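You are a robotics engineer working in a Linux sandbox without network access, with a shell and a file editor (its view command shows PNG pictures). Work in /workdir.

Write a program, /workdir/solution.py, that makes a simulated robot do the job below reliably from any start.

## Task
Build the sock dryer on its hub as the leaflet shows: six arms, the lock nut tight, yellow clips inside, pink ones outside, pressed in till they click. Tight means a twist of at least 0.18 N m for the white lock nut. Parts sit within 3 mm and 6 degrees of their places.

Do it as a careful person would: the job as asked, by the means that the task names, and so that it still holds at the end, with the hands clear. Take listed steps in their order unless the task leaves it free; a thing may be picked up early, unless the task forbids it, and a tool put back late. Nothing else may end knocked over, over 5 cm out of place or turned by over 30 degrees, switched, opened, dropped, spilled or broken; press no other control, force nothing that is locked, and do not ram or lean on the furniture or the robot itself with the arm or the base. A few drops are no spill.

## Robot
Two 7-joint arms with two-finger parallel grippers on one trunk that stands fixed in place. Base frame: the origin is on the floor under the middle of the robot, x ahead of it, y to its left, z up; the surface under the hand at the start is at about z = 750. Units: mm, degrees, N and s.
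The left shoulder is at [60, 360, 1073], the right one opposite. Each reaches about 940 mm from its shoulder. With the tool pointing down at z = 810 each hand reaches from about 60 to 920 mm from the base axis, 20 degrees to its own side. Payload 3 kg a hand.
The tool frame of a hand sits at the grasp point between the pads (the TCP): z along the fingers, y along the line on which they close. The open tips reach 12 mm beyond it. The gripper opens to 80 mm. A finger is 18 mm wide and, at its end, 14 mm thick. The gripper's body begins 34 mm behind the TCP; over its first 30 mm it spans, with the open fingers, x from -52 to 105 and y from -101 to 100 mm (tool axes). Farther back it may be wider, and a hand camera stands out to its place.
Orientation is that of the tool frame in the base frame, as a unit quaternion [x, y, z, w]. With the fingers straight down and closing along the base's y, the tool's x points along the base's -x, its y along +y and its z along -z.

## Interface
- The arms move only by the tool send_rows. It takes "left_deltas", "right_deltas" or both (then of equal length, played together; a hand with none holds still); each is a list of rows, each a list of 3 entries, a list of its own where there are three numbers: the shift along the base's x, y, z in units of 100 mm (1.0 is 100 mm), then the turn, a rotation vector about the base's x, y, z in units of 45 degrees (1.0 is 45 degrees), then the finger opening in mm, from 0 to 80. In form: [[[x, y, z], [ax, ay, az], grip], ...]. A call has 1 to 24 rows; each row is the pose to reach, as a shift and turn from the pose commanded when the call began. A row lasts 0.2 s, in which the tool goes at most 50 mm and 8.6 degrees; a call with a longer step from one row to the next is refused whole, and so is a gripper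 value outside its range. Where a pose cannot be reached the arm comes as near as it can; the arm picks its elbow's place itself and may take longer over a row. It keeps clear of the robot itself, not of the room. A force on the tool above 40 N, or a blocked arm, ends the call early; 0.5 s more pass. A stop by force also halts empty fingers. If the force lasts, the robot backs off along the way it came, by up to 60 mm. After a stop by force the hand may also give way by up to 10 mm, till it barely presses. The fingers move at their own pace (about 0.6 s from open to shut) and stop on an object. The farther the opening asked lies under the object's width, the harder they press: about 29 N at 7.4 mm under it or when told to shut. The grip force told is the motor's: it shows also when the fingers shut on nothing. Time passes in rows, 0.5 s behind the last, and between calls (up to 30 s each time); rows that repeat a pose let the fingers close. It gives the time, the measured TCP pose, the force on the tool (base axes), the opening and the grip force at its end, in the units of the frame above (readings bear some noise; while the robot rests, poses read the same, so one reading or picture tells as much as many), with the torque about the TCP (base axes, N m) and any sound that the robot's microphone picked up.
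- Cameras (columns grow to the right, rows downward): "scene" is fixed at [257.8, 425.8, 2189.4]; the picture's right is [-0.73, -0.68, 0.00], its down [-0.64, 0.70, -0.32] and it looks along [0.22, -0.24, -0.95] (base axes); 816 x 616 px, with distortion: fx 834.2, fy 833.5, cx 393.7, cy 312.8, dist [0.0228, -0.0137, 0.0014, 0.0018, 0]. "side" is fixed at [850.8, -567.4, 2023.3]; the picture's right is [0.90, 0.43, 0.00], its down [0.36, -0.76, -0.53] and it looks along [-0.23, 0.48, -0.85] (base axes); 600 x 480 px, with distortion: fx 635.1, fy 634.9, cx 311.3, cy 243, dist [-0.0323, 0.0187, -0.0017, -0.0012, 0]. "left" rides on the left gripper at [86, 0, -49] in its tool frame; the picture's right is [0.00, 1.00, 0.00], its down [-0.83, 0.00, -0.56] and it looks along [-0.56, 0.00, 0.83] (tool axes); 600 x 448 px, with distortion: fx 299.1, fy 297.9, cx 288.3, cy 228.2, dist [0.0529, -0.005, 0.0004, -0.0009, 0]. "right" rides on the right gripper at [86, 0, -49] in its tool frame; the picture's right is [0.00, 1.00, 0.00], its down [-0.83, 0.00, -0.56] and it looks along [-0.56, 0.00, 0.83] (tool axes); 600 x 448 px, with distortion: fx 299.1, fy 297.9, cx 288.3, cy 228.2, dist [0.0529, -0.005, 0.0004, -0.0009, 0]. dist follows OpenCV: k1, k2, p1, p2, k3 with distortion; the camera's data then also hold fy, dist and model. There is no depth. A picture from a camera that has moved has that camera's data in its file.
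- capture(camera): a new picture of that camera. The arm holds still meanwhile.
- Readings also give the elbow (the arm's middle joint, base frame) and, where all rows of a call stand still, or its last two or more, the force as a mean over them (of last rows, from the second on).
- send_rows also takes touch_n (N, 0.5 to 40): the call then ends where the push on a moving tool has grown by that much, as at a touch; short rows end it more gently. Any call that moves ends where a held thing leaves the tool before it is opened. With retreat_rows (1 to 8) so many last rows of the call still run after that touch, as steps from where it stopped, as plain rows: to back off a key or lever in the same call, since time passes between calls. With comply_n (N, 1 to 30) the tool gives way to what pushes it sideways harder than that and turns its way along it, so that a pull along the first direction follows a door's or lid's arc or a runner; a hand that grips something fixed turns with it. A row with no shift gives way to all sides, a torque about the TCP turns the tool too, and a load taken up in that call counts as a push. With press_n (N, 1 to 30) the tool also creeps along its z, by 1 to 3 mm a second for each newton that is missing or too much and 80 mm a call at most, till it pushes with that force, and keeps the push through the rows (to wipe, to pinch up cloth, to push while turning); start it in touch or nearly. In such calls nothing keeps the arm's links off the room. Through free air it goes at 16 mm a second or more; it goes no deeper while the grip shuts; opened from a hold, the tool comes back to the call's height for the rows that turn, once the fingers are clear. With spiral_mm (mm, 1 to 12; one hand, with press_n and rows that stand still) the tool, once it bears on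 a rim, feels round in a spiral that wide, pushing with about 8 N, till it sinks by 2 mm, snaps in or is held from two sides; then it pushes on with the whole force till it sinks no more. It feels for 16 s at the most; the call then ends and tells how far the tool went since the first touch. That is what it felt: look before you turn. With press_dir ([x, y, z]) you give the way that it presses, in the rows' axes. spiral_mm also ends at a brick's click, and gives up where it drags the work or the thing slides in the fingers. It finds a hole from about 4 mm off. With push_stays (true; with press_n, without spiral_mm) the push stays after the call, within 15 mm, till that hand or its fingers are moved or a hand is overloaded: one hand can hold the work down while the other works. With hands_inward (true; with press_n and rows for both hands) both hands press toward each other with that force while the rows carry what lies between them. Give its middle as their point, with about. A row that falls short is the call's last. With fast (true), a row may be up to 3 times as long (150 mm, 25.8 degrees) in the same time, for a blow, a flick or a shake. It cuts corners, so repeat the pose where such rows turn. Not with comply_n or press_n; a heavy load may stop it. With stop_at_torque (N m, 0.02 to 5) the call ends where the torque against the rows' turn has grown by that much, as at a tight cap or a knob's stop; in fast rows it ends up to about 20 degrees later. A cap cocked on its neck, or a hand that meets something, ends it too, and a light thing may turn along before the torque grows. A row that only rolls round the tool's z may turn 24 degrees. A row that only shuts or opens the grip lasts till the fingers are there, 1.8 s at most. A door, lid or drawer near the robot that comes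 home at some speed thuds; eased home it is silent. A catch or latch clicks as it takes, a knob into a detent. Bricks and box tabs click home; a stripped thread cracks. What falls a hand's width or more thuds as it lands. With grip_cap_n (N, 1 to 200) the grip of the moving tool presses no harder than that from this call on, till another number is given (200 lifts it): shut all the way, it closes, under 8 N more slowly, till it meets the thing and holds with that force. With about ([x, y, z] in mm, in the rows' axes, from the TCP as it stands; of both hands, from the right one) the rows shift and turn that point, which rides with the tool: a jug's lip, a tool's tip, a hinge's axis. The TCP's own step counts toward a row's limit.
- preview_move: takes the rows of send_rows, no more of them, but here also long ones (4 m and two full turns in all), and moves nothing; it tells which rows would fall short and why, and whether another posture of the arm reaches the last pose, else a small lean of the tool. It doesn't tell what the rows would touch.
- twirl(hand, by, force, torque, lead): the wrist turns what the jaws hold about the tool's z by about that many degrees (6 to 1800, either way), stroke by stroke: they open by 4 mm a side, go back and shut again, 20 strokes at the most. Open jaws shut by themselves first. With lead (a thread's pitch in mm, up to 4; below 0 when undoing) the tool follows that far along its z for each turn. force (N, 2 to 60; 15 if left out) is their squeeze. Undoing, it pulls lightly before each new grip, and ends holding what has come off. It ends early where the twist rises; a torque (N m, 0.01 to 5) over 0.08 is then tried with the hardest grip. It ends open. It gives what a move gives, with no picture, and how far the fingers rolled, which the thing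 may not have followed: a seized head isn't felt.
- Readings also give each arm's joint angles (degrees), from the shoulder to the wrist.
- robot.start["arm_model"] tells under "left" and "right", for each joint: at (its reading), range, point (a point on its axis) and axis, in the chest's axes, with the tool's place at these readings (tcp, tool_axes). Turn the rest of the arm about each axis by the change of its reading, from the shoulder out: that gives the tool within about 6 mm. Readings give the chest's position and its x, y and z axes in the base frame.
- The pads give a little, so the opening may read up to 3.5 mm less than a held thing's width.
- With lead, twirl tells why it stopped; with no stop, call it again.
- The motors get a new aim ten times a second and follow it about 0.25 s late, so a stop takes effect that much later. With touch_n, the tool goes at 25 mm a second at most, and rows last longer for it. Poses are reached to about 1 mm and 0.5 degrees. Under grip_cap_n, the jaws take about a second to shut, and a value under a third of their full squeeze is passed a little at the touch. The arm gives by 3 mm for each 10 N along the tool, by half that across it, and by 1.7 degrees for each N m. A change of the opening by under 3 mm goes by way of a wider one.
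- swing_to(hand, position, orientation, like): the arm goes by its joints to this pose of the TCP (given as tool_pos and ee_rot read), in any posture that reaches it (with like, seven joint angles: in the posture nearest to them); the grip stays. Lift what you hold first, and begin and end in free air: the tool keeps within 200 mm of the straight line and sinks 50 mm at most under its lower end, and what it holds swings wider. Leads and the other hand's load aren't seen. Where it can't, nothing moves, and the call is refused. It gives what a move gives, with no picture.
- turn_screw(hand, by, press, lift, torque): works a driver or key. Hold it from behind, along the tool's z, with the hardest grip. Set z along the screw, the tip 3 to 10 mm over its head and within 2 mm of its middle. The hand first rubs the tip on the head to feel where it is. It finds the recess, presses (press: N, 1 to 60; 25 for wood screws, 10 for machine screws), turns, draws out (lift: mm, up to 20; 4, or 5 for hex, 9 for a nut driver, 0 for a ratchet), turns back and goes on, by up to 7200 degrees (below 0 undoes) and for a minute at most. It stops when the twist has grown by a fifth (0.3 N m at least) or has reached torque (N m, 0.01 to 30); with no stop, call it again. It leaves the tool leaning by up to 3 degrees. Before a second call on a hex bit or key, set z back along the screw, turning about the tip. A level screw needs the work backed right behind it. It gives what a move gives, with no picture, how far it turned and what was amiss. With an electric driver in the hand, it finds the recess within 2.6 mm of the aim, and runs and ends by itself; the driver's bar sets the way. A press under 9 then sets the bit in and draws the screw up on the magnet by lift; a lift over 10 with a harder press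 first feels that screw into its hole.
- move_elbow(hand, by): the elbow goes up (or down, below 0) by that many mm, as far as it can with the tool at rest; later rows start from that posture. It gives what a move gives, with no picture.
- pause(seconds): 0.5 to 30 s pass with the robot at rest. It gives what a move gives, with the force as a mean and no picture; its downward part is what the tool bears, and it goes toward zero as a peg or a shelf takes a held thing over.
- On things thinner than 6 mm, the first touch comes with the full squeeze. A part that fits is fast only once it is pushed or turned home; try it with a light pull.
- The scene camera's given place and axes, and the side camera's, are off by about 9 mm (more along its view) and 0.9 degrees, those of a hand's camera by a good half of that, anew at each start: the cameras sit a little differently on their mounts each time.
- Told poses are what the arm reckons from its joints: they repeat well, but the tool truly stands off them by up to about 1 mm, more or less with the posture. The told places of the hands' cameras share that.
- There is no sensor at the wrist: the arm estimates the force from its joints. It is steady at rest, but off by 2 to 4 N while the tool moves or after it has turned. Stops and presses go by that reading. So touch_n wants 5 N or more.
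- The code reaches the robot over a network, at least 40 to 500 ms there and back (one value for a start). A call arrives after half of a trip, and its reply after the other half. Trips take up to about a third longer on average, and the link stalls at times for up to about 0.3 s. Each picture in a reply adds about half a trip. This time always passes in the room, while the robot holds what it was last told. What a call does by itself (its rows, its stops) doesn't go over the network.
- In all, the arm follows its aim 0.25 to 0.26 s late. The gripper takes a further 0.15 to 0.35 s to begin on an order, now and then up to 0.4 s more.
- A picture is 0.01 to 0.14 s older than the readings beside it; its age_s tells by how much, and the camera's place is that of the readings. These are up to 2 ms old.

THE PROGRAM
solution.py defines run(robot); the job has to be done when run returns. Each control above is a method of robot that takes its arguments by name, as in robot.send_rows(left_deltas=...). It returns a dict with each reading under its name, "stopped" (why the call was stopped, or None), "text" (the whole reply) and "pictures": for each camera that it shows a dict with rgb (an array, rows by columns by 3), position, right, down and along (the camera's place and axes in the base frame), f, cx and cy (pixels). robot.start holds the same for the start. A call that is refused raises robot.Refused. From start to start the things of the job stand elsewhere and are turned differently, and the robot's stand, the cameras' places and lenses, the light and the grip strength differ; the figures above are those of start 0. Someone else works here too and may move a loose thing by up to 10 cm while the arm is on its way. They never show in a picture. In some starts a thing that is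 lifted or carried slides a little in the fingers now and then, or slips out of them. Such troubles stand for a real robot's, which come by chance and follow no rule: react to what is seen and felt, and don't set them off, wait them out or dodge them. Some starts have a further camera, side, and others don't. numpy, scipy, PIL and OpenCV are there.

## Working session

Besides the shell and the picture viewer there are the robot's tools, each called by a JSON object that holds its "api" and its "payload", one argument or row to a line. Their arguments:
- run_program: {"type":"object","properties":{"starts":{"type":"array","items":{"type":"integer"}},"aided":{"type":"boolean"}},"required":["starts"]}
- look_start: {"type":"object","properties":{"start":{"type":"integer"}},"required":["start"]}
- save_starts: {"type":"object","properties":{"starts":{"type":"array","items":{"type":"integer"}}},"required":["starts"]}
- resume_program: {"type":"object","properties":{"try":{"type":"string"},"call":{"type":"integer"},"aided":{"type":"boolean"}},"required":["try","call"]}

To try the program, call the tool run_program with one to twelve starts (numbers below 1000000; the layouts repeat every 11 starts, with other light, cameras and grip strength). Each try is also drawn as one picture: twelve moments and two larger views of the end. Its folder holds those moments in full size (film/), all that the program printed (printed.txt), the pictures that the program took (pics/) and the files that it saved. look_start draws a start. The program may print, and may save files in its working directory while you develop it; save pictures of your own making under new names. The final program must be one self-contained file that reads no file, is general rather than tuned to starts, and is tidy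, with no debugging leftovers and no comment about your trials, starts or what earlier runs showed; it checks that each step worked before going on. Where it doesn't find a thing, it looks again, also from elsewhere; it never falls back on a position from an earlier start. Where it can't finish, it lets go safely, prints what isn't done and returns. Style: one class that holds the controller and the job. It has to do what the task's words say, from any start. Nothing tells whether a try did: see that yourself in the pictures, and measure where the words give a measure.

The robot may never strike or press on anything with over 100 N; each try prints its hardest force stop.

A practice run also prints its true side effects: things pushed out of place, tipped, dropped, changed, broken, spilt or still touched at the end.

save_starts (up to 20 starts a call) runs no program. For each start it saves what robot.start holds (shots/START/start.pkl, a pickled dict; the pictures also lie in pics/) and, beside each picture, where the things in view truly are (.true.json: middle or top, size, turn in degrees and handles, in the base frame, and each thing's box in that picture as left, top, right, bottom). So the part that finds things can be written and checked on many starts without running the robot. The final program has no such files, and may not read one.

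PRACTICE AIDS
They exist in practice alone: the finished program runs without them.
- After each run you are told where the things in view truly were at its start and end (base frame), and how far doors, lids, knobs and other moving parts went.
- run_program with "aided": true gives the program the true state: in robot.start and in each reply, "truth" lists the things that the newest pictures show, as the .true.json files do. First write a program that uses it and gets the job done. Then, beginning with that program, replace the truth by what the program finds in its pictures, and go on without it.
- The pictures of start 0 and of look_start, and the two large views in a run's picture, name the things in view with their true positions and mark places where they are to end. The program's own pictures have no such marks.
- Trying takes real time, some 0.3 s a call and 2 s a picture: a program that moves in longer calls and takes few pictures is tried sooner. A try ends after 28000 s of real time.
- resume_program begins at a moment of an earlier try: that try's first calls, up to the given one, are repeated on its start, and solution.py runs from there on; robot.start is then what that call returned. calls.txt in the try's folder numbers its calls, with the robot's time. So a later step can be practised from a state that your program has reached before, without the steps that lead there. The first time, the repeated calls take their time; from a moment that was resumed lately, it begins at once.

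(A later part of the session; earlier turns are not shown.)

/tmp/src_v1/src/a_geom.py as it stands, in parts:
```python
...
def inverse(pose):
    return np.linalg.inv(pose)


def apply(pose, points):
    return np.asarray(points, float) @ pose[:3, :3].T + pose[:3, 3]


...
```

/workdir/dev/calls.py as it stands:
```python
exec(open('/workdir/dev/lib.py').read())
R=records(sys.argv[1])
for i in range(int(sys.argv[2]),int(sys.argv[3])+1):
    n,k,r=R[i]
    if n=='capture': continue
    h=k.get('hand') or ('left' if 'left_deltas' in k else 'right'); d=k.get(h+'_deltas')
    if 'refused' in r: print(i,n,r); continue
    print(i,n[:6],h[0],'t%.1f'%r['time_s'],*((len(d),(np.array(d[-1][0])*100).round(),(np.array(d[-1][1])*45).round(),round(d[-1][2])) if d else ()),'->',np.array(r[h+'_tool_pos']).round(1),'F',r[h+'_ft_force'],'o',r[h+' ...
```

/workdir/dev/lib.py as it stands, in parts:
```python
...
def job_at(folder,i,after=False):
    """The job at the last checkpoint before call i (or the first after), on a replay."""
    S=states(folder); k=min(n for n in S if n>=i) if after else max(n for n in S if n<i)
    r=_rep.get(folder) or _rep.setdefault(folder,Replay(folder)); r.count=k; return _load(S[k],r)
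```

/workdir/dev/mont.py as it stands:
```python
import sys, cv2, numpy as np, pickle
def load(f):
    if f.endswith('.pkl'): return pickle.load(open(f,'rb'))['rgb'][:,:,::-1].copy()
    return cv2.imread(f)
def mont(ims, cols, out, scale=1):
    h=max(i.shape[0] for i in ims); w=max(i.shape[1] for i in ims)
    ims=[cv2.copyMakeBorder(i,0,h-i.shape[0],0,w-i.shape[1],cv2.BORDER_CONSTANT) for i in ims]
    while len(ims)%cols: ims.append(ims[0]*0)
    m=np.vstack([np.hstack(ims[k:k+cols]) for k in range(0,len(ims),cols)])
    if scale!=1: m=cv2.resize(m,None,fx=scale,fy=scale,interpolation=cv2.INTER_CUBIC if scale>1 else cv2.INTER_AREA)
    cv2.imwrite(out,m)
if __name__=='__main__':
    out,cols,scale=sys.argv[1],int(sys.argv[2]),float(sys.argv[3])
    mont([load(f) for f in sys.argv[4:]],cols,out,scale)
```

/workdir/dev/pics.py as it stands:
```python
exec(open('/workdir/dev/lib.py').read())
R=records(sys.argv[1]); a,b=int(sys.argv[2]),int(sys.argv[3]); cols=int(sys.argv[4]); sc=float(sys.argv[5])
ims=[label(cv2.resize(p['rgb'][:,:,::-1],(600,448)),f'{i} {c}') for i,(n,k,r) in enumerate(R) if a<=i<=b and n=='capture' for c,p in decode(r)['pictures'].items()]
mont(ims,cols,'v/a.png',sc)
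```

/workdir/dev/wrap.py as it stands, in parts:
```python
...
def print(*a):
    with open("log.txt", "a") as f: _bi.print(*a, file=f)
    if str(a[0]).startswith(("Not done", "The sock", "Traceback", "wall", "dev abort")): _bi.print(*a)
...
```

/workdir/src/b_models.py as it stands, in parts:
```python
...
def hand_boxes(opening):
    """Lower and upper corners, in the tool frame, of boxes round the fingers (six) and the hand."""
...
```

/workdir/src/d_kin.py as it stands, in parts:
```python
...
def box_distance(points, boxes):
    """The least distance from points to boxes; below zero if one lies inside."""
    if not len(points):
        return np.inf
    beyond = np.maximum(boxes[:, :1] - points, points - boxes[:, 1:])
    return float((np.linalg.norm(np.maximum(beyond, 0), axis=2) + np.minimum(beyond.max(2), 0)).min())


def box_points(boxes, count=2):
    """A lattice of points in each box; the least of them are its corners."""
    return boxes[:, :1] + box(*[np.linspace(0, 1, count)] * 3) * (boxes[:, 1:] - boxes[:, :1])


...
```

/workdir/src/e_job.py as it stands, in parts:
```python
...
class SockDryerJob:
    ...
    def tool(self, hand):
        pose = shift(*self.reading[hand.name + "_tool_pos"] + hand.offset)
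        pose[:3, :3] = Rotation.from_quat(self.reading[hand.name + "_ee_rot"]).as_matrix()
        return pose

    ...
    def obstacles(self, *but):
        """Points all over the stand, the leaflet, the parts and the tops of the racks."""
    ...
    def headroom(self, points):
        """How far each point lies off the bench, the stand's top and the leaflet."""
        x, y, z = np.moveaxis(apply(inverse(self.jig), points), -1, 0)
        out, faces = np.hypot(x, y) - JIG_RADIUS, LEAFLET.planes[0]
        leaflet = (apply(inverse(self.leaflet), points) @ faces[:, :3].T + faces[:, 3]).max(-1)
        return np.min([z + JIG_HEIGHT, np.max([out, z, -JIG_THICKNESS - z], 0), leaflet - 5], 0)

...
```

```bash
cd /workdir && sed -n 100,175p runs/016_start54/log.txt | cut -c1-330; python3 dev/calls.py runs/016_start54 160 175 | cut -c1-260
```

```text
[136 360s]   hover [ 0.29 -0.69  0.    0.    0.    0.  ] d 136.5 known True
[137 364s]   grip 35.2 33.1 [-0.7  0.8  0.1] [-0.23 -0.26 -0.05  0.18 -0.14 -0.17]
[138 366s]   to seat [671. -50.] cost 21
[140 368s]   load [-0.51  0.27  0.33 -0.18  0.54 -0.  ] score 0.64 merit 0.38 0.42
[140 368s]   hub [ 0.78 -0.15 -0.12] score 0.88 view 0.22
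    [141] send_rows: stopped in row 12 (left hand): the force on the tool changed by as much as was asked | 
[141 372s]   insert [-0.39 -0.2  -1.27] F [ 0.6 -3.5 -0.8] 
    [142] twirl:  | fingers rolled: 720.0 | strokes: 6
[142 426s]   twirl [670.1  -48.9  874.65] 54.5 [ 0.1 -0.3 -0.5] [ 19.9  47.2  18.3  79.6 -14.5  54.9 -34.5] 
[143 426s]   nut [-0.79 -0.44 25.08 -0.57  0.48  0.  ] score 0.75
    [145] twirl:  | fingers rolled: 720.0 | strokes: 6
[145 484s]   twirl [670.1  -50.   865.95] 54.3 [-1.   1.   0.5] [ 23.8  47.8  13.5  78.5 -11.8  55.3 -35.3] 
[146 484s]   nut [-0.77  0.06 21.49  1.44  0.73  0.  ] score 0.6
    [148] twirl:  | fingers rolled: 720.0 | strokes: 6
[148 541s]   twirl [670.4  -49.4  861.65] 53.7 [ 0.5 -0.8 -0.7] [ 24.7  47.8  12.3  78.9 -11.6  54.3 -35.3] 
[149 541s]   nut [-0.61 -0.92 16.36 -0.5  -0.01  0.  ] score 0.71
    [151] twirl: the twist at the wrist rose to the torque asked for | fingers rolled: 207.0 | strokes: 4
[151 572s]   twirl [670.5  -48.9  860.25] 54.6 [-0.4 -0.1 -2.4] [ 20.5  48.8  18.   78.6 -16.1  55.  -64. ] 
[152 572s]   nut [-0.71 -0.25 15.83  1.13 -0.57  0.  ] score 0.6
[155 576s]   hub [-0.28 -0.54  1.11] score 0.82 view 0.22
[155 576s]   yaw 1.07
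[155 576s]   seen arm [ 0.03  0.87 -0.    0.78] score 0.75 view 0.85 col 0.95
[155 576s]   seen arm [-0.35  0.51 -0.    0.68] score 0.77 view 0.85 col 0.96
[155 576s]   seen arm [-0.33  0.47 -0.    0.96] score 0.8 view 0.84 col 0.89
[155 576s]   seen arm [-0.33  0.47 -0.    0.46] score 0.69 view 0.83 col 0.89
[155 576s]   seen arm [ 0.06  1.02 -0.    0.91] score 0.73 view 0.84 col 0.93
[155 576s]   seen arm [ 0.08  0.64 -0.    0.68] score 0.74 view 0.84 col 0.92
[155 576s] PICK yellow clip left [ 583. -202.  766.    0.    0.  -18.] site (0, 0, 38) [1. 0. 0.] lean 0 twist 0 cost 34
[157 583s]   hover [0. 0. 0. 0. 0. 0.] d 144.79 known True
[158 587s]   grip 12.7 32.9 [-0.3 -1.2  0.3] [ 0.8  -0.44  0.45  0.04 -0.25 -0.05]
[159 588s]   to seat [596. -10.] cost 35
[161 591s]   load [-1.65  0.11  0.19 -0.15  0.48  0.09] score 0.59 merit 0.59 0.63
[161 591s]   seen arm [-0.19  0.41 -0.    1.  ] score 0.86 view 0.86 col 0.96
    [162] send_rows:  | heard: snap
[162 594s]   insert [-0.25  0.17 -0.02] F [-2.6  1.4  5.5] snap
[165 598s]   seen yellow clip [   0.07   -0.08   -0.   -179.78] score 0.58 view 1.0 col 0.77
[165 598s] PICK yellow clip left [ 537. -198.  766.    0.    0.  -20.] site (0, 0, 38) [1. 0. 0.] lean 0 twist 0 cost 33
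[167 603s]   hover [ 0.42  0.17  0.   -0.   -0.    0.42] d 140.46 known True
    [168] send_rows: stopped in row 9 (left hand): the force on the tool passed its limit at 40 N (the readings are from after the stop) | 
Planning anew: the fingers met something on their way in.
[170 610s] PICK yellow clip right [ 537. -197.  766.   -0.   -0.  -20.] site (0, 0, 38) [1. 0. 0.] lean 0 twist 0 cost 36
[173 621s]   hover [ 0.09 -0.75 -0.   -0.   -0.   -0.54] d 134.66 known True
[174 626s]   grip 12.3 33.2 [1.  0.5 2.9] [-0.31 -0.28 -0.29 -0.03 -0.16 -0.05]
[175 627s]   to seat [ 673. -136.] cost 38
[177 631s]   load [-0.8  -0.07  0.34 -0.56  2.14 -0.27] score 0.51 merit 0.46 0.5
[177 631s]   seen arm [-0.24  0.72 -0.    0.9 ] score 0.87 view 0.85 col 0.97
    [178] send_rows:  | heard: snap
[178 634s]   insert [-0.27 -0.11  0.48] F [-1.6  0.4 10.4] snap
[181 638s]   seen yellow clip [-0.19  0.48  0.   -0.46] score 0.65 view 1.0 col 0.88
[181 638s] PICK yellow clip right [ 579. -246.  766.    0.   -0.   -6.] site (0, 0, 38) [0. 1. 0.] lean 0 twist 0 cost 19
[183 642s]   hover [ 0.52  0.01 -0.   -0.   -0.   -0.37] d 134.31 known True
[184 646s]   grip 11.8 33.3 [-0.4 -0.3 -0.8] [-0.2   0.01 -0.19  0.35  0.1  -0.01]
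[185 648s]   to seat [743.  -6.] cost 19
[187 651s]   load [ 0.05  0.03  0.18 -0.07 -0.19 -0.05] score 0.74 merit 0.74 0.78
[187 651s]   seen arm [0.7  0.52 0.   0.53] score 0.88 view 0.44 col 0.98
    [188] send_rows:  | heard: snap
[188 655s]   insert [0.14 0.22 0.31] F [-1.4 -3.4  7.2] snap
[191 658s]   seen yellow clip [ 0.54 -0.15  0.    0.91] score 0.81 view 1.0 col 0.92
[191 658s] PICK yellow clip right [ 574. -291.  766.    0.   -0.    5.] site (0, 0, 38) [0. 1. 0.] lean 0 twist 0 cost 12
[193 662s]   hover [-0.02 -0.07 -0.   -0.   -0.    0.01] d 133.85 known True
[194 666s]   grip 11.8 33.1 [1.3 0.4 0.1] [-0.11  0.08  0.01  0.23  0.01 -0.33]
[195 668s]   to seat [668.  34.] cost 14
[197 672s]   load [ 0.54  0.01  0.13 -0.12 -0.29  0.03] score 0.76 merit 0.76 0.8
[197 672s]   seen arm [ 0.55 -0.8   0.   -0.14] score 0.89 view 0.44 col 0.98
    [198] send_rows:  | heard: snap
[198 676s]   insert [0.22 0.13 0.66] F [-1.9 -3.2  7.8] snap
[201 679s]   seen yellow clip [ 1.04 -0.74  0.    0.23] score 0.76 view 1.0 col 0.93
[201 679s] PICK yellow clip right [ 533. -242.  766.    0.   -0.  -10.] site (0, 0, 38) [0. 1. 0.] lean 0 twist 0 cost 19
[203 684s]   hover [ 0.4   0.08  0.   -0.   -0.   -0.16] d 134.46 known True
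[204 688s]   grip 11.8 34.1 [-1.6 -0.2 -0.6] [-0.56 -0.24  0.61  0.34 -0.03  0.16]
[205 690s]   to seat [745. -91.] cost 20
[207 693s]   load [ 0.54 -0.04 -0.54 -0.18 -0.28  0.01] score 0.78 merit 0.78 0.82
[207 693s]   seen arm [ 0.24 -0.05 -0.   -0.45] score 0.87 view 0.44 col 0.97
    [208] send_rows:  | heard: snap
[208 697s]   insert [0.   0.01 0.64] F [-4.4  1.4  6.2] snap
[211 700s]   seen yellow clip [0.49 0.04 0.   0.16] score 0.81 view 1.0 col 0.93
160 send_r l t590.9 10 [ 13. 192.  54.] [ -0.   0. -10.] 0 -> [596.5  -9.8 901.8] F [0.2, -0.3, 0.8] o 12.7 J [ 14  31  23 103 -15  48 -74] 
162 send_r l t594.4 11 [ -0.   1. -20.] [-0.  0.  0.] 0 -> [596.4  -8.5 884.7] F [-2.4, 1.1, 6.3] o 12.7 J [ 14  33  22 103 -16  47 -74] snap
163 send_r l t596.3 2 [0. 0. 2.] [0. 0. 0.] 25 -> [596.5  -8.3 883.3] F [-0.8, 0.1, 0.1] o 24.8 J [ 14  33  22 103 -16  47 -74] 
164 send_r l t597.6 3 [ 0.  0. 36.] [0. 0. 0.] 25 -> [595.6  -8.8 919.4] F [-1.4, -0.6, -2.1] o 24.8 J [ 13  30  24 103 -14  51 -74] 
166 send_r l t602.8 10 [ -59. -189.  -72.] [ 0. -0.  8.] 23 -> [ 536.1 -197.   847. ] F [-0.3, -0.2, 0.5] o 22.7 J [ 34  50  21  79 -20  54 -50] 
168 send_r l t606.9 9 [  0.  -0. -40.] [-0. -0. -0.] 0 -> [ 538.3 -197.2  808.9] F [-0.2, 0.6, 3.3] o 11.9 J [ 34  54  20  78 -20  51 -51] 
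169 send_r l t608.5 1 [0. 0. 0.] [ 0. -0. -0.] 23 -> [ 538.  -197.2  808.6] F [0.7, 0.8, 1.3] o 22.9 J [ 34  54  20  78 -20  51 -51] 
170 send_r l t610.0 4 [-1. -0. 38.] [ 0. -0.  0.] 23 -> [ 536.4 -197.4  846.8] F [1.6, -0.1, -1.1] o 22.9 J [ 34  50  21  79 -20  54 -51] 
171 send_r l t617.4 21 [-267.  657.  383.] [  0.   0. 110.] 23 -> [ 269.1  459.8 1229.5] F [2.0, 0.3, 1.6] o 22.9 J [ -2 -61 -12 141 -10  99 -10] 
172 send_r r t621.1 15 [ 267.  263. -383.] [-0. -0. 70.] 23 -> [ 536.6 -196.6  847.5] F [-0.8, 0.0, -1.2] o 23.2 J [ 26  16  -7 137   3  27 -53] 
174 send_r r t625.5 9 [  1.  -0. -41.] [0. 1. 0.] 0 -> [ 537.9 -197.1  807.2] F [1.0, 0.5, 2.9] o 12.3 J [ 24  22  -5 136   5  23 -55] 
175 send_r r t627.0 4 [-0.  0. 40.] [0. 0. 0.] 0 -> [ 537.6 -196.9  846.5] F [0.4, 0.9, -1.5] o 12.3 J [ 25  16  -6 136   3  28 -54] 
```

```bash
cd /workdir && sed -n 138p runs/016_start54/log.txt; grep -n "^168\|^167\|^169" runs/016_start54/calls.txt | cut -c1-900; python3 dev/pics.py runs/016_start54 165 174 2 1.0; grep -n "def grasp\|def pick\|def take\|met something" src/e_job.py
```

```text
    [168] send_rows: stopped in row 9 (left hand): the force on the tool passed its limit at 40 N (the readings are from after the stop) | 
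167:167 603.0 s capture
168:168 606.9 s send_rows
169:169 608.5 s send_rows
76:    def take_stock(self, hand):
525:    def picks(self, part, choice, seating=True):
772:            self.withdraw(hand, grasp, pose, "the fingers met something on their way in")
789:    def pick_up(self, pick):
```

View /workdir/v/a.png

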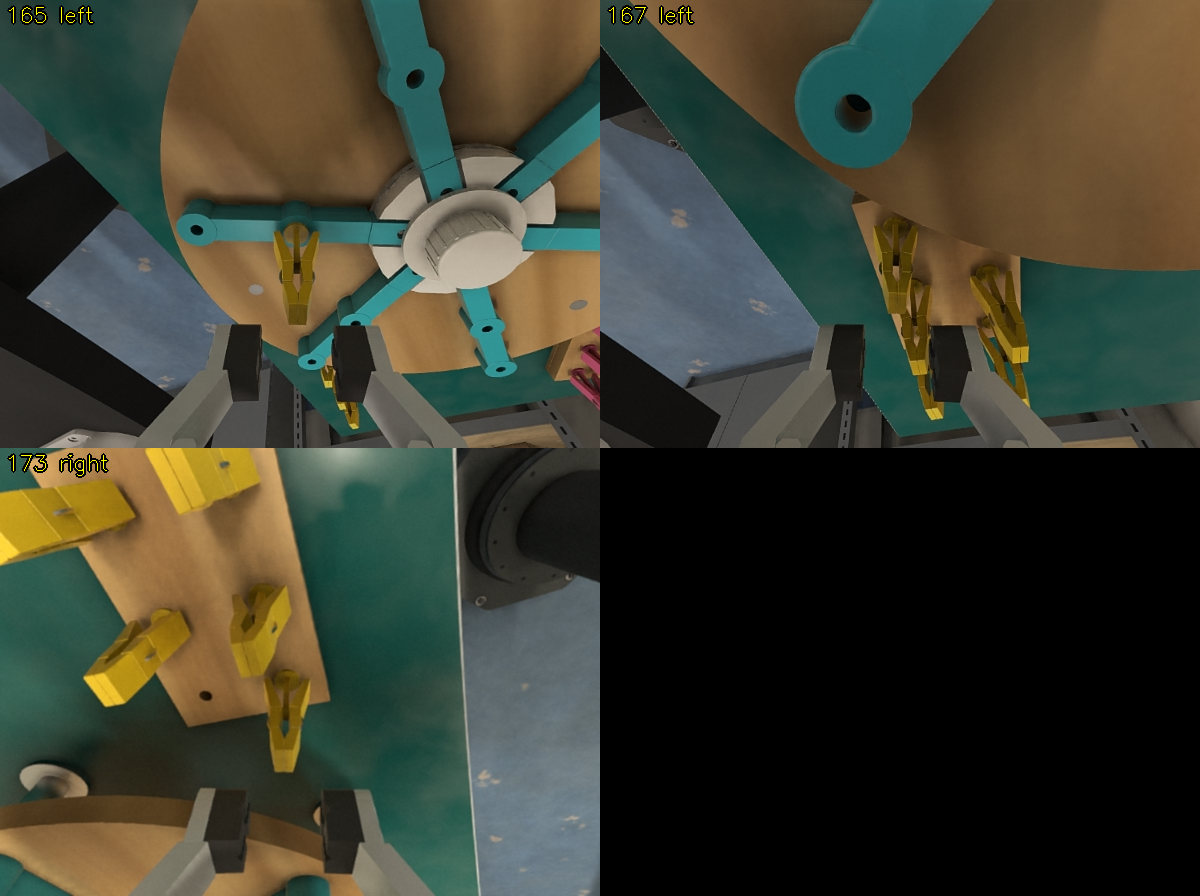

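```bash
cd /workdir && grep -n "    def \|^def \|^class " src/e_job.py src/d_kin.py | cut -c1-140; grep -n "HAND\b\|HAND_\|BODY" src/*.py | head -30
```

```text
src/e_job.py:5:class SockDryerJob:
src/e_job.py:10:    def __init__(self, robot):
src/e_job.py:27:    def call(self, control, **arguments):
src/e_job.py:34:    def tool(self, hand):
src/e_job.py:39:    def force(self, hand):
src/e_job.py:42:    def opening(self, hand):
src/e_job.py:45:    def joints(self, hand):
src/e_job.py:48:    def move(self, hand, *steps, pace=45.0, **options):
src/e_job.py:69:    def set_fingers(self, hand, opening):
src/e_job.py:76:    def take_stock(self, hand):
src/e_job.py:82:    def travel(self, hand, target, grip=None):
src/e_job.py:109:    def tangled(self, hand):
src/e_job.py:114:    def untangle(self, hand):
src/e_job.py:127:    def raise_elbow(self, hand):
src/e_job.py:135:    def park(self, *hands):
src/e_job.py:143:    def check_load(self, hand):
src/e_job.py:153:    def obstacles(self, *but):
src/e_job.py:163:    def headroom(self, points):
src/e_job.py:170:    def room(self, pose, opening, cloud, load=None):
src/e_job.py:183:    def effort(self, hand, poses, ways, openings, cloud, spare=1.0):
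src/e_job.py:210:    def snap(self, hand):
src/e_job.py:227:    def place_shot(hand, shot):
src/e_job.py:231:    def views(self, hand, point, distance, pitches=(-20, 0, 15), rolls=(0,)):
src/e_job.py:245:    def find_jig(self):
src/e_job.py:272:    def calibrate(self, hand):
src/e_job.py:304:    def loose(self, kind=None):
src/e_job.py:308:    def missing(self, kind):
src/e_job.py:311:    def add(self, kind, pose, seen_from, astray=False):
src/e_job.py:316:    def forget(self, part, *places):
src/e_job.py:323:    def floor(self, point):
src/e_job.py:327:    def cover(self, shot, shape, pose, but=None):
src/e_job.py:341:    def notice(self, shot, target=None):
src/e_job.py:368:    def unexplained(self, shot, kind, but=None):
src/e_job.py:378:    def discover(self, shot, kind):
src/e_job.py:382:        def fresh(pose, share):
src/e_job.py:391:        def accept(pose):
src/e_job.py:410:    def sightings(self, shot, kind):
src/e_job.py:423:    def examine(self, kind, point, known=None):
src/e_job.py:435:        def judge(guess):
src/e_job.py:452:    def look(self, point, distances=(340,), earlier=()):
src/e_job.py:457:        def drawback(hand, pose):
src/e_job.py:474:    def around(self, radius, angles):
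src/e_job.py:477:    def search(self):
src/e_job.py:500:    def way_out(self, part, grasp, others):
src/e_job.py:509:        def under(offset):
src/e_job.py:525:    def picks(self, part, choice, seating=True):
src/e_job.py:540:    def carries(self, picks, goals, spare=1.0):
src/e_job.py:567:    def rests(self, kind, seats):
src/e_job.py:581:    def plan(self, kind, parts, choice=USUAL):
src/e_job.py:601:    def meetings(self, giver):
src/e_job.py:621:    def shoves(self, part):
src/e_job.py:641:    def seat_pose(self, seat):
src/e_job.py:645:    def open_seats(self, kind):
src/e_job.py:653:    def see_hub(self, shot):
src/e_job.py:663:    def see_mounted(self, shot, seat):
src/e_job.py:684:    def see_nut(self, shot, nut):
src/e_job.py:695:    def see_loose(self, hand, part, planned):
src/e_job.py:708:    def see_load(self, hand, shot):
src/e_job.py:717:        def judge(pose, coarse=()):
src/e_job.py:733:    def see_goal(self, shot, goal):
src/e_job.py:743:    def inspect(self):
src/e_job.py:759:    def crooked(self):
src/e_job.py:761:        def stray(seat):
src/e_job.py:769:    def grip(self, hand, grasp, pose, touch=9):
src/e_job.py:776:    def check_grip(self, hand, grasp, pose):
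src/e_job.py:781:    def withdraw(self, hand, grasp, pose, reason=None):
src/e_job.py:789:    def pick_up(self, pick):
src/e_job.py:810:    def hand_over(self, giver, pick):
src/e_job.py:831:    def mountable(part):
src/e_job.py:836:    def put_down(self, hand, goal, yaw):
src/e_job.py:862:    def insert(self, hand, start, target, goal):
src/e_job.py:864:        def height():
src/e_job.py:869:        def press(**options):
src/e_job.py:888:    def let_go(self, hand):
src/e_job.py:896:    def deliver(self, plan):
src/e_job.py:913:    def tighten(self, hand, seat):
src/e_job.py:937:    def return_to_nut(self):
src/e_job.py:951:    def straighten(self, seat):
src/e_job.py:966:    def bring(self, kind, parts):
src/e_job.py:981:    def shove(self, parts):
src/e_job.py:1000:    def lay_down(self, hand):
src/e_job.py:1020:    def carry_on(self, hand):
src/e_job.py:1040:    def prepare(self):
src/e_job.py:1058:    def mount(self, kind):
src/e_job.py:1073:    def step(self):
src/e_job.py:1094:    def build(self):
src/e_job.py:1115:    def report(self):
src/e_job.py:1123:def run(robot):
src/d_kin.py:4:def make_chain(start, hand):
src/d_kin.py:12:def forward(chain, joints):
src/d_kin.py:25:def heading(pose):
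src/d_kin.py:30:def postures(chain, poses, spare=1.0):
src/d_kin.py:58:def between(a, b, share):
src/d_kin.py:63:def box_distance(points, boxes):
src/d_kin.py:71:def box_points(boxes, count=2):
src/d_kin.py:76:def shares(distance, angle, pace=45.0):
src/d_kin.py:82:def within_reach(chain, pose):
src/d_kin.py:95:def route(chain, start, end, joints, goal):
src/d_kin.py:97:    def poses(steps):
src/d_kin.py:109:def limb_centres(chain, joints):
src/d_kin.py:117:def racked(part):
src/d_kin.py:122:def support(part):
src/d_kin.py:127:def grasps(kind, pose, floor, choice):
src/d_kin.py:159:def takeovers(kind, hold, width):
src/d_kin.py:174:def pushes(kind, pose, floor):
src/d_kin.py:190:def pushed(kind, pose, touch, push):
src/e_job.py:813:        self.log("HAND OVER", part.kind.name, "to", taker.name, "site", grasp.site.point, grasp.site.axis.round(1), "lean", round(angle_between(grasp.pose[:3, 2], (0, 0, -1))), "cost", round(grasp.cost), round(pick.cost), (pick.meeting @ inverse(part.hold))[:3, 2], (pick.meeting @ grasp.pose)[:3, 2])  #DEV
```

```bash
cd /workdir && sed -n 153,209p src/e_job.py; sed -n 500,539p src/e_job.py; sed -n 769,809p src/e_job.py; grep -n -i -A28 "def hand_boxes\|def gripper" src/*.py | cut -c1-170 | head -60; sed -n 63,75p src/d_kin.py; sed -n 109,116p src/d_kin.py
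```

```text
    def obstacles(self, *but):
        """Points all over the stand, the leaflet, the parts and the tops of the racks."""
        clouds, left_out = [np.zeros((1, 3))], {id(part) for part in but}
        if self.leaflet is not None:
            clouds += [apply(self.jig, JIG.cloud), apply(self.jig, LEGS.cloud), apply(self.leaflet, LEAFLET.cloud)]
        parts = [part for part in self.parts if id(part) not in left_out and part.hold is None]
        clouds += [apply(part.pose, part.kind.shape.cloud) for part in parts]
        holes = self.rack_holes + [part.pose for part in parts if racked(part)]
        return np.vstack(clouds + [apply(pose, patch(20, 0, 8)) for pose in holes])

    def headroom(self, points):
        """How far each point lies off the bench, the stand's top and the leaflet."""
        x, y, z = np.moveaxis(apply(inverse(self.jig), points), -1, 0)
        out, faces = np.hypot(x, y) - JIG_RADIUS, LEAFLET.planes[0]
        leaflet = (apply(inverse(self.leaflet), points) @ faces[:, :3].T + faces[:, 3]).max(-1)
        return np.min([z + JIG_HEIGHT, np.max([out, z, -JIG_THICKNESS - z], 0), leaflet - 5], 0)

    def room(self, pose, opening, cloud, load=None):
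        """How near the hand at this pose, or its load, comes to anything; 30 stands for far."""
        least = 30.0
        bodies = [(pose, hand_boxes(opening))] + ([(pose @ load.hold, load.kind.shape.boxes)] if load else [])
        for frame, boxes in bodies:
            local = (cloud - frame[:3, 3]) @ frame[:3, :3]
            near = np.all((local > boxes.min((0, 1)) - 20) & (local < boxes.max((0, 1)) + 20), 1)
            over = self.headroom(apply(frame, box_points(boxes))).min(1)
            if frame is pose:
                over[:6] += 8  # fingertips are meant to come close to what a part lies on
            least = min(least, box_distance(local[near], boxes), over.min())
        return least

    def effort(self, hand, poses, ways, openings, cloud, spare=1.0):
        """What it costs to come in to each pose along its way (infinite if it cannot be done), and the joints."""
        joints, reached = postures(hand.chain, poses, spare)
        centres = limb_centres(hand.chain, joints)
        limbs = np.minimum(cKDTree(cloud).query(centres, distance_upper_bound=100)[0], self.headroom(centres)).min(1)
        other = self.hands[hand is self.hands[0]]
        ends = np.concatenate([centres[:, :1], np.array(poses)[:, None, :3, 3]], 1)
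        apart = np.min([np.linalg.norm((ends - point)[..., :2], axis=2).min(1)
                        for point in (other.rest[:3, 3], other.chain.points[0])], 0)
        costs = (0.4 * np.maximum(65 - joints[:, 3], 0) + 0.3 * np.maximum(np.abs(joints[:, 4]) - 50, 0)
                 + 0.3 * np.maximum(np.abs(joints[:, 6] + 35) - 100, 0) + np.maximum(LIMB_RADIUS + 15 - limbs, 0)
                 + 0.2 * np.maximum(400 - apart, 0))
        costs[~reached | (limbs < LIMB_RADIUS) | (apart < 310)] = np.inf
        for name, pose in self.mishaps:
            unlike = np.abs(np.array(poses) - pose) * [1, 1, 1, 0.01]
            costs += 45 * (name == hand.name) * (unlike.max((1, 2)) < 0.15)
        for k in np.flatnonzero(np.isfinite(costs)):
            offsets = list(np.linspace(np.zeros(3), ways[k], 1 + int(np.linalg.norm(ways[k]) / 12)))
            offsets += [ways[k] + (0, 0, up) for up in (18, 36, 54) if poses[k][2, 3] + up < self.jig[2, 3] + 20]
            room = 30.0
            while offsets and room >= 2 * spare:
                room = min(room, self.room(shift(*offsets.pop(0)) @ poses[k], openings[k], cloud))
            costs[k] += 4 * max(8 - room, 0) if room >= 2 * spare else np.inf
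        return costs, joints

    # ------------------------------------------------------------ looking

    def way_out(self, part, grasp, others):
        """Shifts that take a gripped part off its support, out from under the stand's edge and up; or None."""
        kind, held = part.kind, grasp.pose @ grasp.hold
        others = others[others[:, 2] > support(part) + 2]
        if grasp.twist and box_distance(apply(inverse(held), others), kind.shape.boxes) < (-3 if part.astray else 2):
            return None
        rise = np.array([0, 0, 4.0 + PEG_LENGTH * (support(part) > TABLE_Z + 5)])
        points = (apply(held, kind.shape.cloud) - self.jig[:3, 3]) * [1, 1, 0]

        def under(offset):
            return (held[2, 3] < self.jig[2, 3] - JIG_THICKNESS
                    and np.linalg.norm((points + offset)[:, :2], axis=1).min() < JIG_RADIUS + 6)

        if not under(rise) and not under(grasp.way):
            return [rise, grasp.way]
        load = SimpleNamespace(kind=kind, hold=grasp.hold)
        for angle in (0, 25, -25, 50, -50, 75, -75):
            steps = np.outer(np.arange(5, 160, 5), apply(turn("z", angle), unit(points.mean(0))))
            aside = next((step for step in steps if not under(step) and not under(step + grasp.way)), None)
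            if aside is not None and all(
                    self.room(shift(*offset) @ grasp.pose, grasp.site.width, others, carried) > 0.5 for offset, carried
                    in ((rise + aside / 2, None), (rise + aside, load), (grasp.way + aside, None))):
                return [rise, rise + aside, grasp.way + aside]
        return None

    def picks(self, part, choice, seating=True):
        """The grasps of a part that a hand can make, each with its hand and cost, the cheapest first."""
        options = [grasp for grasp in grasps(part.kind, part.pose, support(part), choice)
                   if grasp.seats or not seating]
        others = self.obstacles(part)
        cloud, picks = np.vstack([others, apply(part.pose, part.kind.shape.cloud)]), []
        for hand in self.hands if options else []:
            poses, ways, openings = zip(*[(each.pose, each.way, each.opening) for each in options])
            for cost, angles, grasp in zip(*self.effort(hand, poses, ways, openings, cloud, choice.spare), options):
                out = self.way_out(part, grasp, others) if np.isfinite(cost) else None
                if out:
                    picks.append(SimpleNamespace(hand=hand, part=part, grasp=grasp, wrist=angles[6], out=out,
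                                                 cost=cost + grasp.cost + 8 * hand.parked + 20 * (len(out) - 2)))
        return sorted(picks, key=lambda pick: pick.cost)

    def grip(self, hand, grasp, pose, touch=9):
        """Comes in by touch to the pose of a grasp and shuts the fingers."""
        if not self.move(hand, pose @ shift(z=-24), pose, pose, 0, pace=10, touch_n=touch + grasp.twist / 5):
            self.withdraw(hand, grasp, pose, "the fingers met something on their way in")
        self.set_fingers(hand, 0)
        self.log("  grip", self.opening(hand), self.reading[hand.name + "_finger_force"], self.force(hand), to_vector(inverse(pose) @ self.tool(hand)))  #DEV

    def check_grip(self, hand, grasp, pose):
        """Gives up a grasp unless the fingers have stopped at the part's width."""
        if not -4.5 < self.opening(hand) - grasp.site.width < 3:
            self.withdraw(hand, grasp, pose, "a part was not gripped as planned")

    def withdraw(self, hand, grasp, pose, reason=None):
        """Opens and leaves a grasp by the way it came; with a reason, because the grasp failed."""
        self.set_fingers(hand, grasp.opening)
        self.move(hand, pose @ APPROACH, pace=18)
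        if reason:
            self.mishaps.append((hand.name, pose))
            raise RuntimeError(reason)

    def pick_up(self, pick):
        """Checks the part from close by, grips and lifts it."""
        hand, part, grasp = pick.hand, pick.part, pick.grasp
        self.log("PICK", part.kind.name, hand.name, to_vector(part.pose).round(), "site", grasp.site.point, grasp.site.axis.round(1), "lean", round(angle_between(grasp.pose[:3, 2], (0, 0, -1))), "twist", round(grasp.twist), "cost", round(pick.cost))  #DEV
        self.travel(hand, grasp.pose @ APPROACH, grasp.opening)
        pose = self.see_loose(hand, part, grasp.pose)
        self.grip(hand, grasp, pose)
        out = [shift(*offset) @ pose for offset in pick.out]
        if grasp.twist and len(out) > 2:
            self.mishaps.append((hand.name, pose))
            self.move(hand, *out[:-1], pace=10)
            pose, out = out[-2], out[-1:]
        self.check_grip(hand, grasp, pose)
        if racked(part):
            self.rack_holes.append(part.pose)
        elif support(part) < TABLE_Z + 3 and not part.astray:
            self.bare_spots.append(apply(part.pose, part.kind.middle))
        hand.load, part.hold, part.grasp = part, grasp.hold, grasp
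        self.move(hand, *out, pace=15)
        self.check_load(hand)

src/b_models.py:79:def hand_boxes(opening):
src/b_models.py-80-    """Lower and upper corners, in the tool frame, of boxes round the fingers (six) and the hand."""
src/b_models.py-81-    finger = np.array([[(-9, 0, -6), (9, 14, 12)], [(-10, 8, -16), (10, 21, -6)], [(-11, 12, -34), (11, 26, -16)]])
src/b_models.py-82-    finger = finger + [0, opening / 2, 0]
src/b_models.py-83-    body = [[(-22, -102, -112), (22, 101, -34)], [(-52, -16, -82), (-22, 16, -49)],
src/b_models.py-84-            [(68, -16, -84), (106, 16, -49)], [(22, -6, -98), (75, 6, -68)], [(-46, -46, -260), (46, 46, -108)]]
src/b_models.py-85-    return np.concatenate([finger, np.sort(finger * [1, -1, 1], axis=1), body])
src/b_models.py-86-
src/b_models.py-87-
src/b_models.py-88-def site(point, yaw, width, cost=0, tilt=0, slack=16, skew=0, play=0, rolls=(), over=2.5, seats=True):
src/b_models.py-89-    """A place to grip a part, the fingers closing along yaw and tilt from slack more than its width.
src/b_models.py-90-
src/b_models.py-91-    The hand may come in askew by up to skew, or rolled; shutting it then turns the part, all but the play.
src/b_models.py-92-    The fingertips stay over what the part lies on. seats tells whether it can be mounted from this grip."""
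src/b_models.py-93-    return SimpleNamespace(point=point, axis=(turn("z", yaw) @ turn("y", tilt))[:3, 0], width=width, cost=cost,
src/b_models.py-94-                           slack=slack, skew=skew, play=play, rolls=rolls, over=over, seats=seats)
src/b_models.py-95-
src/b_models.py-96-
src/b_models.py-97-HUB = hub_shape()
src/b_models.py-98-JIG = hub_shape(drum(JIG_RADIUS, -JIG_THICKNESS, 0, sides=96))
src/b_models.py-99-STAND = make_shape([drum(JIG_RADIUS, -JIG_THICKNESS, 0)], spacing=20.0)
src/b_models.py-100-LEG_TOPS = np.array([turn("z", angle) @ shift(125) for angle in (30, 150, 270)])
src/b_models.py-101-LEGS = make_shape([apply(top, drum(radius, -JIG_HEIGHT, high)) for top in LEG_TOPS
src/b_models.py-102-                   for radius, high in ((8.5, -JIG_THICKNESS), (22, 3 - JIG_HEIGHT))], spacing=5.0)
src/b_models.py-103-CLIP = clip_shape()
src/b_models.py-104-LEAFLET = make_shape([np.vstack([box((0, 180), (-211, 211), [0]), leaflet_face((-211, 211), [304])])], spacing=8.0)
src/b_models.py-105-NUT = make_shape([drum(29, 0, 3.2, sides=48), drum(17.9, 3.2, 20.2, sides=36)])
src/b_models.py-106-ARM_SITES = [site((-24, 0, 11.7), 90, 14, skew=45), site((26, 0, 11.7), 90, 14, cost=15, skew=30),
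src/b_models.py-107-             site((-50, 0, 11.7), 90, 14, cost=25, skew=20, seats=False),
def box_distance(points, boxes):
    """The least distance from points to boxes; below zero if one lies inside."""
    if not len(points):
        return np.inf
    beyond = np.maximum(boxes[:, :1] - points, points - boxes[:, 1:])
    return float((np.linalg.norm(np.maximum(beyond, 0), axis=2) + np.minimum(beyond.max(2), 0)).min())


def box_points(boxes, count=2):
    """A lattice of points in each box; the least of them are its corners."""
    return boxes[:, :1] + box(*[np.linspace(0, 1, count)] * 3) * (boxes[:, 1:] - boxes[:, :1])


def limb_centres(chain, joints):
    """Centres of balls of LIMB_RADIUS that cover the wrist and the forearm."""
    _, _, points, axes = forward(chain, joints)
    wrist, back = points[:, 5], unit(points[:, 3] - points[:, 5])
    return np.stack([wrist + along * back + aside * axes[:, 5]
                     for along, aside in ((0, 0), (0, 65), (0, -65), (90, 65), (90, -65), (180, 0), (270, 0))], 1)
```

```bash
cd /workdir && cat dev/lib.py | head -70; sed -n 48,75p src/e_job.py; cat dev/t22.py | head -30
```

```text
import os; os.environ['OPENBLAS_NUM_THREADS']='1'
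import pickle,sys,glob,json,time; sys.path.insert(0,'/workdir/dev')
for f in sorted(glob.glob('/workdir/src/*.py')): exec(compile(open(f).read(),f,'exec'))
from mont import mont
np.set_printoptions(suppress=True,linewidth=200,precision=2)
def overlay(shot,items,k=3,crop=None,raw=None):
    im=cv2.resize((shot.rgb if raw is None else raw).astype(np.uint8)[:,:,::-1].copy(),None,fx=k,fy=k,interpolation=cv2.INTER_CUBIC); al=[]
    for shape,pose in items:
        i,o=visible_edges(shape,apply(inverse(pose),shot.pose[:3,3])); uv=(project(shot,apply(pose,shape.points[i]))+.5)*k-.5; al.append(uv)
        for p in uv: cv2.circle(im,(int(p[0]*8),int(p[1]*8)),6,(0,0,255),-1,cv2.LINE_AA,3)
    if crop:
        c=(al[0].min(0)+al[0].max(0))/2; x=int(np.clip(c[0]-crop[0]/2,0,im.shape[1]-crop[0])); y=int(np.clip(c[1]-crop[1]/2,0,im.shape[0]-crop[1])); im=im[y:y+crop[1],x:x+crop[0]]
    return im
def truth(i):
    seen={}
    for f in glob.glob(f'/workdir/shots/{i}/pics/*.true.json'):
        for t in json.load(open(f))['things']: seen[(t['name'],tuple(t['centre']))]=t
    return list(seen.values())
def records(folder):
    out=[]
    with open(folder+'/record.pk','rb') as f:
        while True:
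            try: out.append(pickle.load(f))
            except Exception: return out
def decode(r):
    return {**r,'pictures':{c:{**p,'rgb':cv2.imdecode(p['rgb'],1)} for c,p in r['pictures'].items()}}
class End(BaseException): pass
class Replay:
    class Refused(Exception): pass
    def __init__(self,folder,stop=10**9):
        self.rec=records(folder); self.start=decode(self.rec[0][2]); self.count=0; self.stop=stop
    def __getattr__(self,name):
        def call(**kw):
            self.count+=1
            if self.count>=min(len(self.rec),self.stop+1): raise End('end of record')
            n,k,r=self.rec[self.count]
            if n!=name: raise End(f'diverged at {self.count}: {name} vs {n}')
            if 'refused' in r: raise self.Refused(r['refused'])
            return decode(r)
        return call
def _log(self,*a): print("[%d]"%getattr(self.robot,'count',0),*[round(float(x),2) if isinstance(x,(float,np.floating)) else x for x in a])
SockDryerJob.log=_log
def label(im,t):
    im=im.copy(); cv2.putText(im,str(t),(5,22),0,.7,(0,0,0),4); cv2.putText(im,str(t),(5,22),0,.7,(0,255,255),1); return im
def calib(folder):
    """The job after prepare(), cached."""
    f=folder+'/calib.pk'
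    if not os.path.exists(f):
        job=SockDryerJob(Replay(folder)); job.log=lambda *a:None; job.prepare()
        pickle.dump(dict(jig=job.jig,leaflet=job.leaflet,hands=[{k:getattr(h,k) for k in ('casts','offset','bias','mount','camera','calibrated')} for h in job.hands]),open(f,'wb'))
    c=pickle.load(open(f,'rb')); job=SockDryerJob(Replay(folder)); job.jig,job.leaflet=c['jig'],c['leaflet']
    for h,d in zip(job.hands,c['hands']): vars(h).update(d)
    return job
def shot_at(job,i):
    R=job.robot.rec; assert R[i][0]=='capture',R[i][0]
    j=i
    while R[j][0]=='capture' or 'refused' in R[j][2] or 'time_s' not in R[j][2]: j-=1
    job.reading=R[j][2]; job.robot.count=i-1
    return job.snap(job.hands[R[i][1]['camera']=='right'])
_w=open('/workdir/dev/wrap.py').read(); exec("import pickle as _pickle, io as _io, base64 as _b64, zlib as _zlib\n"+_w[_w.index('def _shared'):_w.index('_seen =')])
def states(folder): return {int(l.split()[0]):l.split()[1] for l in open(folder+'/states.txt')}
_rep={}
def job_at(folder,i,after=False):
    """The job at the last checkpoint before call i (or the first after), on a replay."""
    S=states(folder); k=min(n for n in S if n>=i) if after else max(n for n in S if n<i)
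    r=_rep.get(folder) or _rep.setdefault(folder,Replay(folder)); r.count=k; return _load(S[k],r)
    def move(self, hand, *steps, pace=45.0, **options):
        """Plays steps, each a pose to go straight to or an opening. Tells whether it got to the end."""
        rows, pose, grip = [], hand.aim, hand.grip
        for step in steps:
            if np.ndim(step):
                rows += [(between(pose, step, share), grip) for share in shares(*gap(pose, step), pace)]
                pose = step
            else:
                grip = float(step)
                rows.append((pose, grip))
        for first in range(0, len(rows), 24):
            deltas = [[((pose - hand.aim)[:3, 3] / 100).tolist(),
                       (to_vector(pose @ inverse(hand.aim))[3:] / 45).tolist(), grip]
                      for pose, grip in rows[first:first + 24]]
            self.call("send_rows", **{hand.name + "_deltas": deltas}, **options)
            hand.aim, hand.grip = rows[first:first + 24][-1]
            if self.reading["stopped"] or "out of reach" in self.reading["text"]:
                self.take_stock(hand)
                return False
        return True

    def set_fingers(self, hand, opening):
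        """Opens or shuts the fingers, which may begin late, and waits for them."""
        for _ in range(4):
            squeezing = self.reading[hand.name + "_finger_force"] > 15
            if abs(self.opening(hand) - opening) > 2 and not (squeezing and opening == 0):
                self.move(hand, opening)

exec(open('/workdir/dev/lib.py').read())
import re
part=int(sys.argv[1])
for n,f in enumerate(sorted(glob.glob('runs/01[235]_*/log.txt'))):
    if n%2!=part: continue
    d=os.path.dirname(f)
    for l in open(f):
        if 'EXAMINED' not in l: continue
        i=int(l[1:].split()[0]); job=job_at(d,i); got=[]
        def log(*a):
            if a[0]=='EXAMINED' and job.robot.count>=i: got.append(a); raise End('done')
        job.log=log; t=time.process_time()
        try: job.step()
        except End as e: why=str(e)
        print(d[5:],l.strip()[l.index('EXAM')+9:].split('[')[0],l.strip().split('] [')[-1],'=>',(got[0][3].round(1),round(got[0][5],2),round(got[0][6],2)) if got else why,round(time.process_time()-t),flush=True)
    _rep.clear()
```

```bash
cd /workdir && cat > dev/t23.py <<'EOF'
exec(open('/workdir/dev/lib.py').read())
d='runs/016_start54'
job=job_at(d,168); R=job.robot.rec
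for i in (157,158,167,168,169):
    n,k,r=R[i]; print(i,n,{a:(np.round(np.array([x[0]+x[1]+[x[2]] for x in b]),3) if 'deltas' in a else b) for a,b in k.items()}); print(r.get('text','')[:900])
r=R[168][2]; job.reading=r; h=job.hands[0]
pose=job.tool(h); print(pose)
cloud=job.obstacles()
boxes=hand_boxes(12)
local=apply(inverse(pose),cloud)
for b in boxes: print(b.ravel(), round(box_distance(local,b[None]),1), job.headroom(apply(pose,box_points(b[None]))).min().round(1), job.headroom(apply(pose,box_points(b[None],9))).min().round(1))
print(job.jig)
EOF
python3 dev/t23.py
```

```text
157 capture {'camera': 'left'}
taken
158 send_rows {'left_deltas': array([[-0.  , -0.  , -0.04,  0.  , -0.  , -0.  , 23.  ],
       [-0.  , -0.  , -0.12,  0.  , -0.  , -0.  , 23.  ],
       [-0.  , -0.  , -0.16,  0.  , -0.  , -0.  , 23.  ],
       [-0.  , -0.  , -0.2 ,  0.  , -0.  , -0.  , 23.  ],
       [-0.  , -0.  , -0.28,  0.  , -0.  , -0.  , 23.  ],
       [-0.  , -0.  , -0.36,  0.  , -0.  , -0.  , 23.  ],
       [-0.  , -0.  , -0.4 ,  0.  , -0.  , -0.  , 23.  ],
       [-0.  , -0.  , -0.4 ,  0.  , -0.  , -0.  , 23.  ],
       [-0.  , -0.  , -0.4 ,  0.  , -0.  , -0.  ,  0.  ]]), 'touch_n': 9.0}
time_s: 586.6
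left_tool_pos: [582.5, -201.0, 806.6]
left_ee_rot: [0.807, 0.591, -0.002, 0.001]
left_ft_force: [-0.3, -1.2, 0.3]
left_mean force: [-0.26, -1.05, 1.03]
left_wrist_torque: [0.11, 0.06, 0.02]
left_opening: 12.7
left_finger_force: 32.9
left_joint angles: [35.4, 61.5, 18.5, 64.0, -19.1, 57.2, -52.5]
left_elbow: [301.9, 156.0, 1155.0]
right_tool_pos: [269.4, -459.6, 1230.0]
right_ee_rot: [-0.001, 1.0, -0.005, 0.0]
right_ft_force: [-0.4, -0.8, -2.4]
right_mean force: [-0.46, -0.98, -2.43]
right_wrist_torque: [-0.04, 0.12, 0.18]
right_opening: 79.9
right_finger_force: 0.1
right_joint angles: [-1.6, -60.9, -11.9, 141.3, -11.1, 98.9, -9.3]
right_elbow: [-177.2, -371.0, 1297.0]
left joints allow a turn about the tool's z of: [160.0, -190.0]
chest position: [-0.0, 0.2, 1072.9]
chest axes: [[1.0, 0.0, 0.0], [0.0, 1.0, 0.0], [0.0, 0.0, 1.0]]
167 capture {'camera': 'left'}
taken
168 send_rows {'left_deltas': array([[ 0.  , -0.  , -0.04, -0.  , -0.  , -0.  , 23.  ],
       [ 0.  , -0.  , -0.12, -0.  , -0.  , -0.01, 23.  ],
       [ 0.  , -0.  , -0.16, -0.  , -0.  , -0.01, 23.  ],
       [ 0.  , -0.  , -0.2 , -0.  , -0.  , -0.01, 23.  ],
       [ 0.  , -0.  , -0.28, -0.  , -0.  , -0.01, 23.  ],
       [ 0.  , -0.  , -0.36, -0.  , -0.  , -0.01, 23.  ],
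       [ 0.  , -0.  , -0.4 , -0.  , -0.  , -0.01, 23.  ],
       [ 0.  , -0.  , -0.4 , -0.  , -0.  , -0.01, 23.  ],
       [ 0.  , -0.  , -0.4 , -0.  , -0.  , -0.01,  0.  ]]), 'touch_n': 9.0}
time_s: 606.9
left_tool_pos: [538.3, -197.2, 808.9]
left_ee_rot: [0.821, 0.571, -0.003, 0.003]
left_ft_force: [-0.2, 0.6, 3.3]
left_mean force: [0.81, 0.61, 2.67]
left_wrist_torque: [0.0, -0.09, 0.0]
left_opening: 11.9
left_finger_force: 33.2
left_joint angles: [34.4, 54.3, 20.1, 77.8, -20.5, 51.2, -50.8]
left_elbow: [293.0, 166.0, 1194.1]
right_tool_pos: [269.4, -459.6, 1230.0]
right_ee_rot: [-0.001, 1.0, -0.005, 0.0]
right_ft_force: [-0.1, -0.5, -3.1]
right_mean force: [-0.08, -0.5, -3.3]
right_wrist_torque: [-0.02, 0.13, 0.08]
right_opening: 79.9
right_finger_force: 0.1
right_joint angles: [-1.6, -60.9, -11.9, 141.3, -11.1, 98.9, -9.3]
right_elbow: [-177.2, -371.0, 1297.0]
left joints allow a turn about the tool's z of: [170.0, -200.0]
chest position: [-0.0, 0.2, 1072.9]
chest axes: [[1.0, 0.0, 0.0], [0.0, 1.0, 0.0], [0.0, 0.0, 1.0]]
stops so far: 1, the hardest at 40 N
stopped in row
169 send_rows {'left_deltas': array([[ 0.,  0.,  0.,  0., -0., -0., 23.]])}
time_s: 608.5
left_tool_pos: [538.0, -197.2, 808.6]
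left_ee_rot: [0.821, 0.571, -0.003, 0.003]
left_ft_force: [0.7, 0.8, 1.3]
left_mean force: [0.07, 0.38, 1.7]
left_wrist_torque: [-0.04, 0.07, -0.08]
left_opening: 22.9
left_finger_force: 0.0
left_joint angles: [34.4, 54.3, 20.1, 77.9, -20.5, 51.1, -50.7]
left_elbow: [293.0, 166.0, 1194.1]
right_tool_pos: [269.4, -459.6, 1230.0]
right_ee_rot: [-0.001, 1.0, -0.005, 0.0]
right_ft_force: [-0.1, -0.7, -3.3]
right_mean force: [-0.13, -0.62, -3.18]
right_wrist_torque: [0.02, 0.16, 0.04]
right_opening: 79.9
right_finger_force: 0.1
right_joint angles: [-1.6, -60.9, -11.9, 141.3, -11.1, 98.9, -9.3]
right_elbow: [-177.2, -371.0, 1297.0]
left joints allow a turn about the tool's z of: [170.0, -200.0]
chest position: [-0.0, 0.2, 1072.9]
chest axes: [[1.0, 0.0, 0.0], [0.0, 1.0, 0.0], [0.0, 0.0, 1.0]]
stops so far: 1, the hardest at 40 N
[[   0.35    0.94   -0.    538.3 ]
 [   0.94   -0.35   -0.01 -197.2 ]
 [  -0.01    0.     -1.    808.85]
 [   0.      0.      0.      1.  ]]
[-9.  6. -6.  9. 20. 12.] 0.7 25.6 25.6
[-10.  14. -16.  10.  27.  -6.] 10.5 22.6 22.6
[-11.  18. -34.  11.  32. -16.] 16.5 20.3 20.3
[ -9. -20.  -6.   9.  -6.  12.] -1.7 34.7 34.7
[-10. -27. -16.  10. -14.  -6.] 8.1 37.2 37.2
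[-11. -32. -34.  11. -18. -16.] 14.2 38.0 38.0
[ -22. -102. -112.   22.  101.  -34.] 15.5 14.8 14.7
[-52. -16. -82. -22.  16. -49.] 38.2 56.2 56.0
[ 68. -16. -84. 106.  16. -49.] 13.5 28.9 28.9
[ 22.  -6. -98.  75.   6. -68.] 32.8 48.2 48.2
[ -46.  -46. -260.   46.   46. -108.] 75.4 88.4 88.4
[[  0.87  -0.5    0.   670.42]
 [  0.5    0.87   0.   -50.12]
 [  0.     0.     1.   828.  ]
 [  0.     0.     0.     1.  ]]
```

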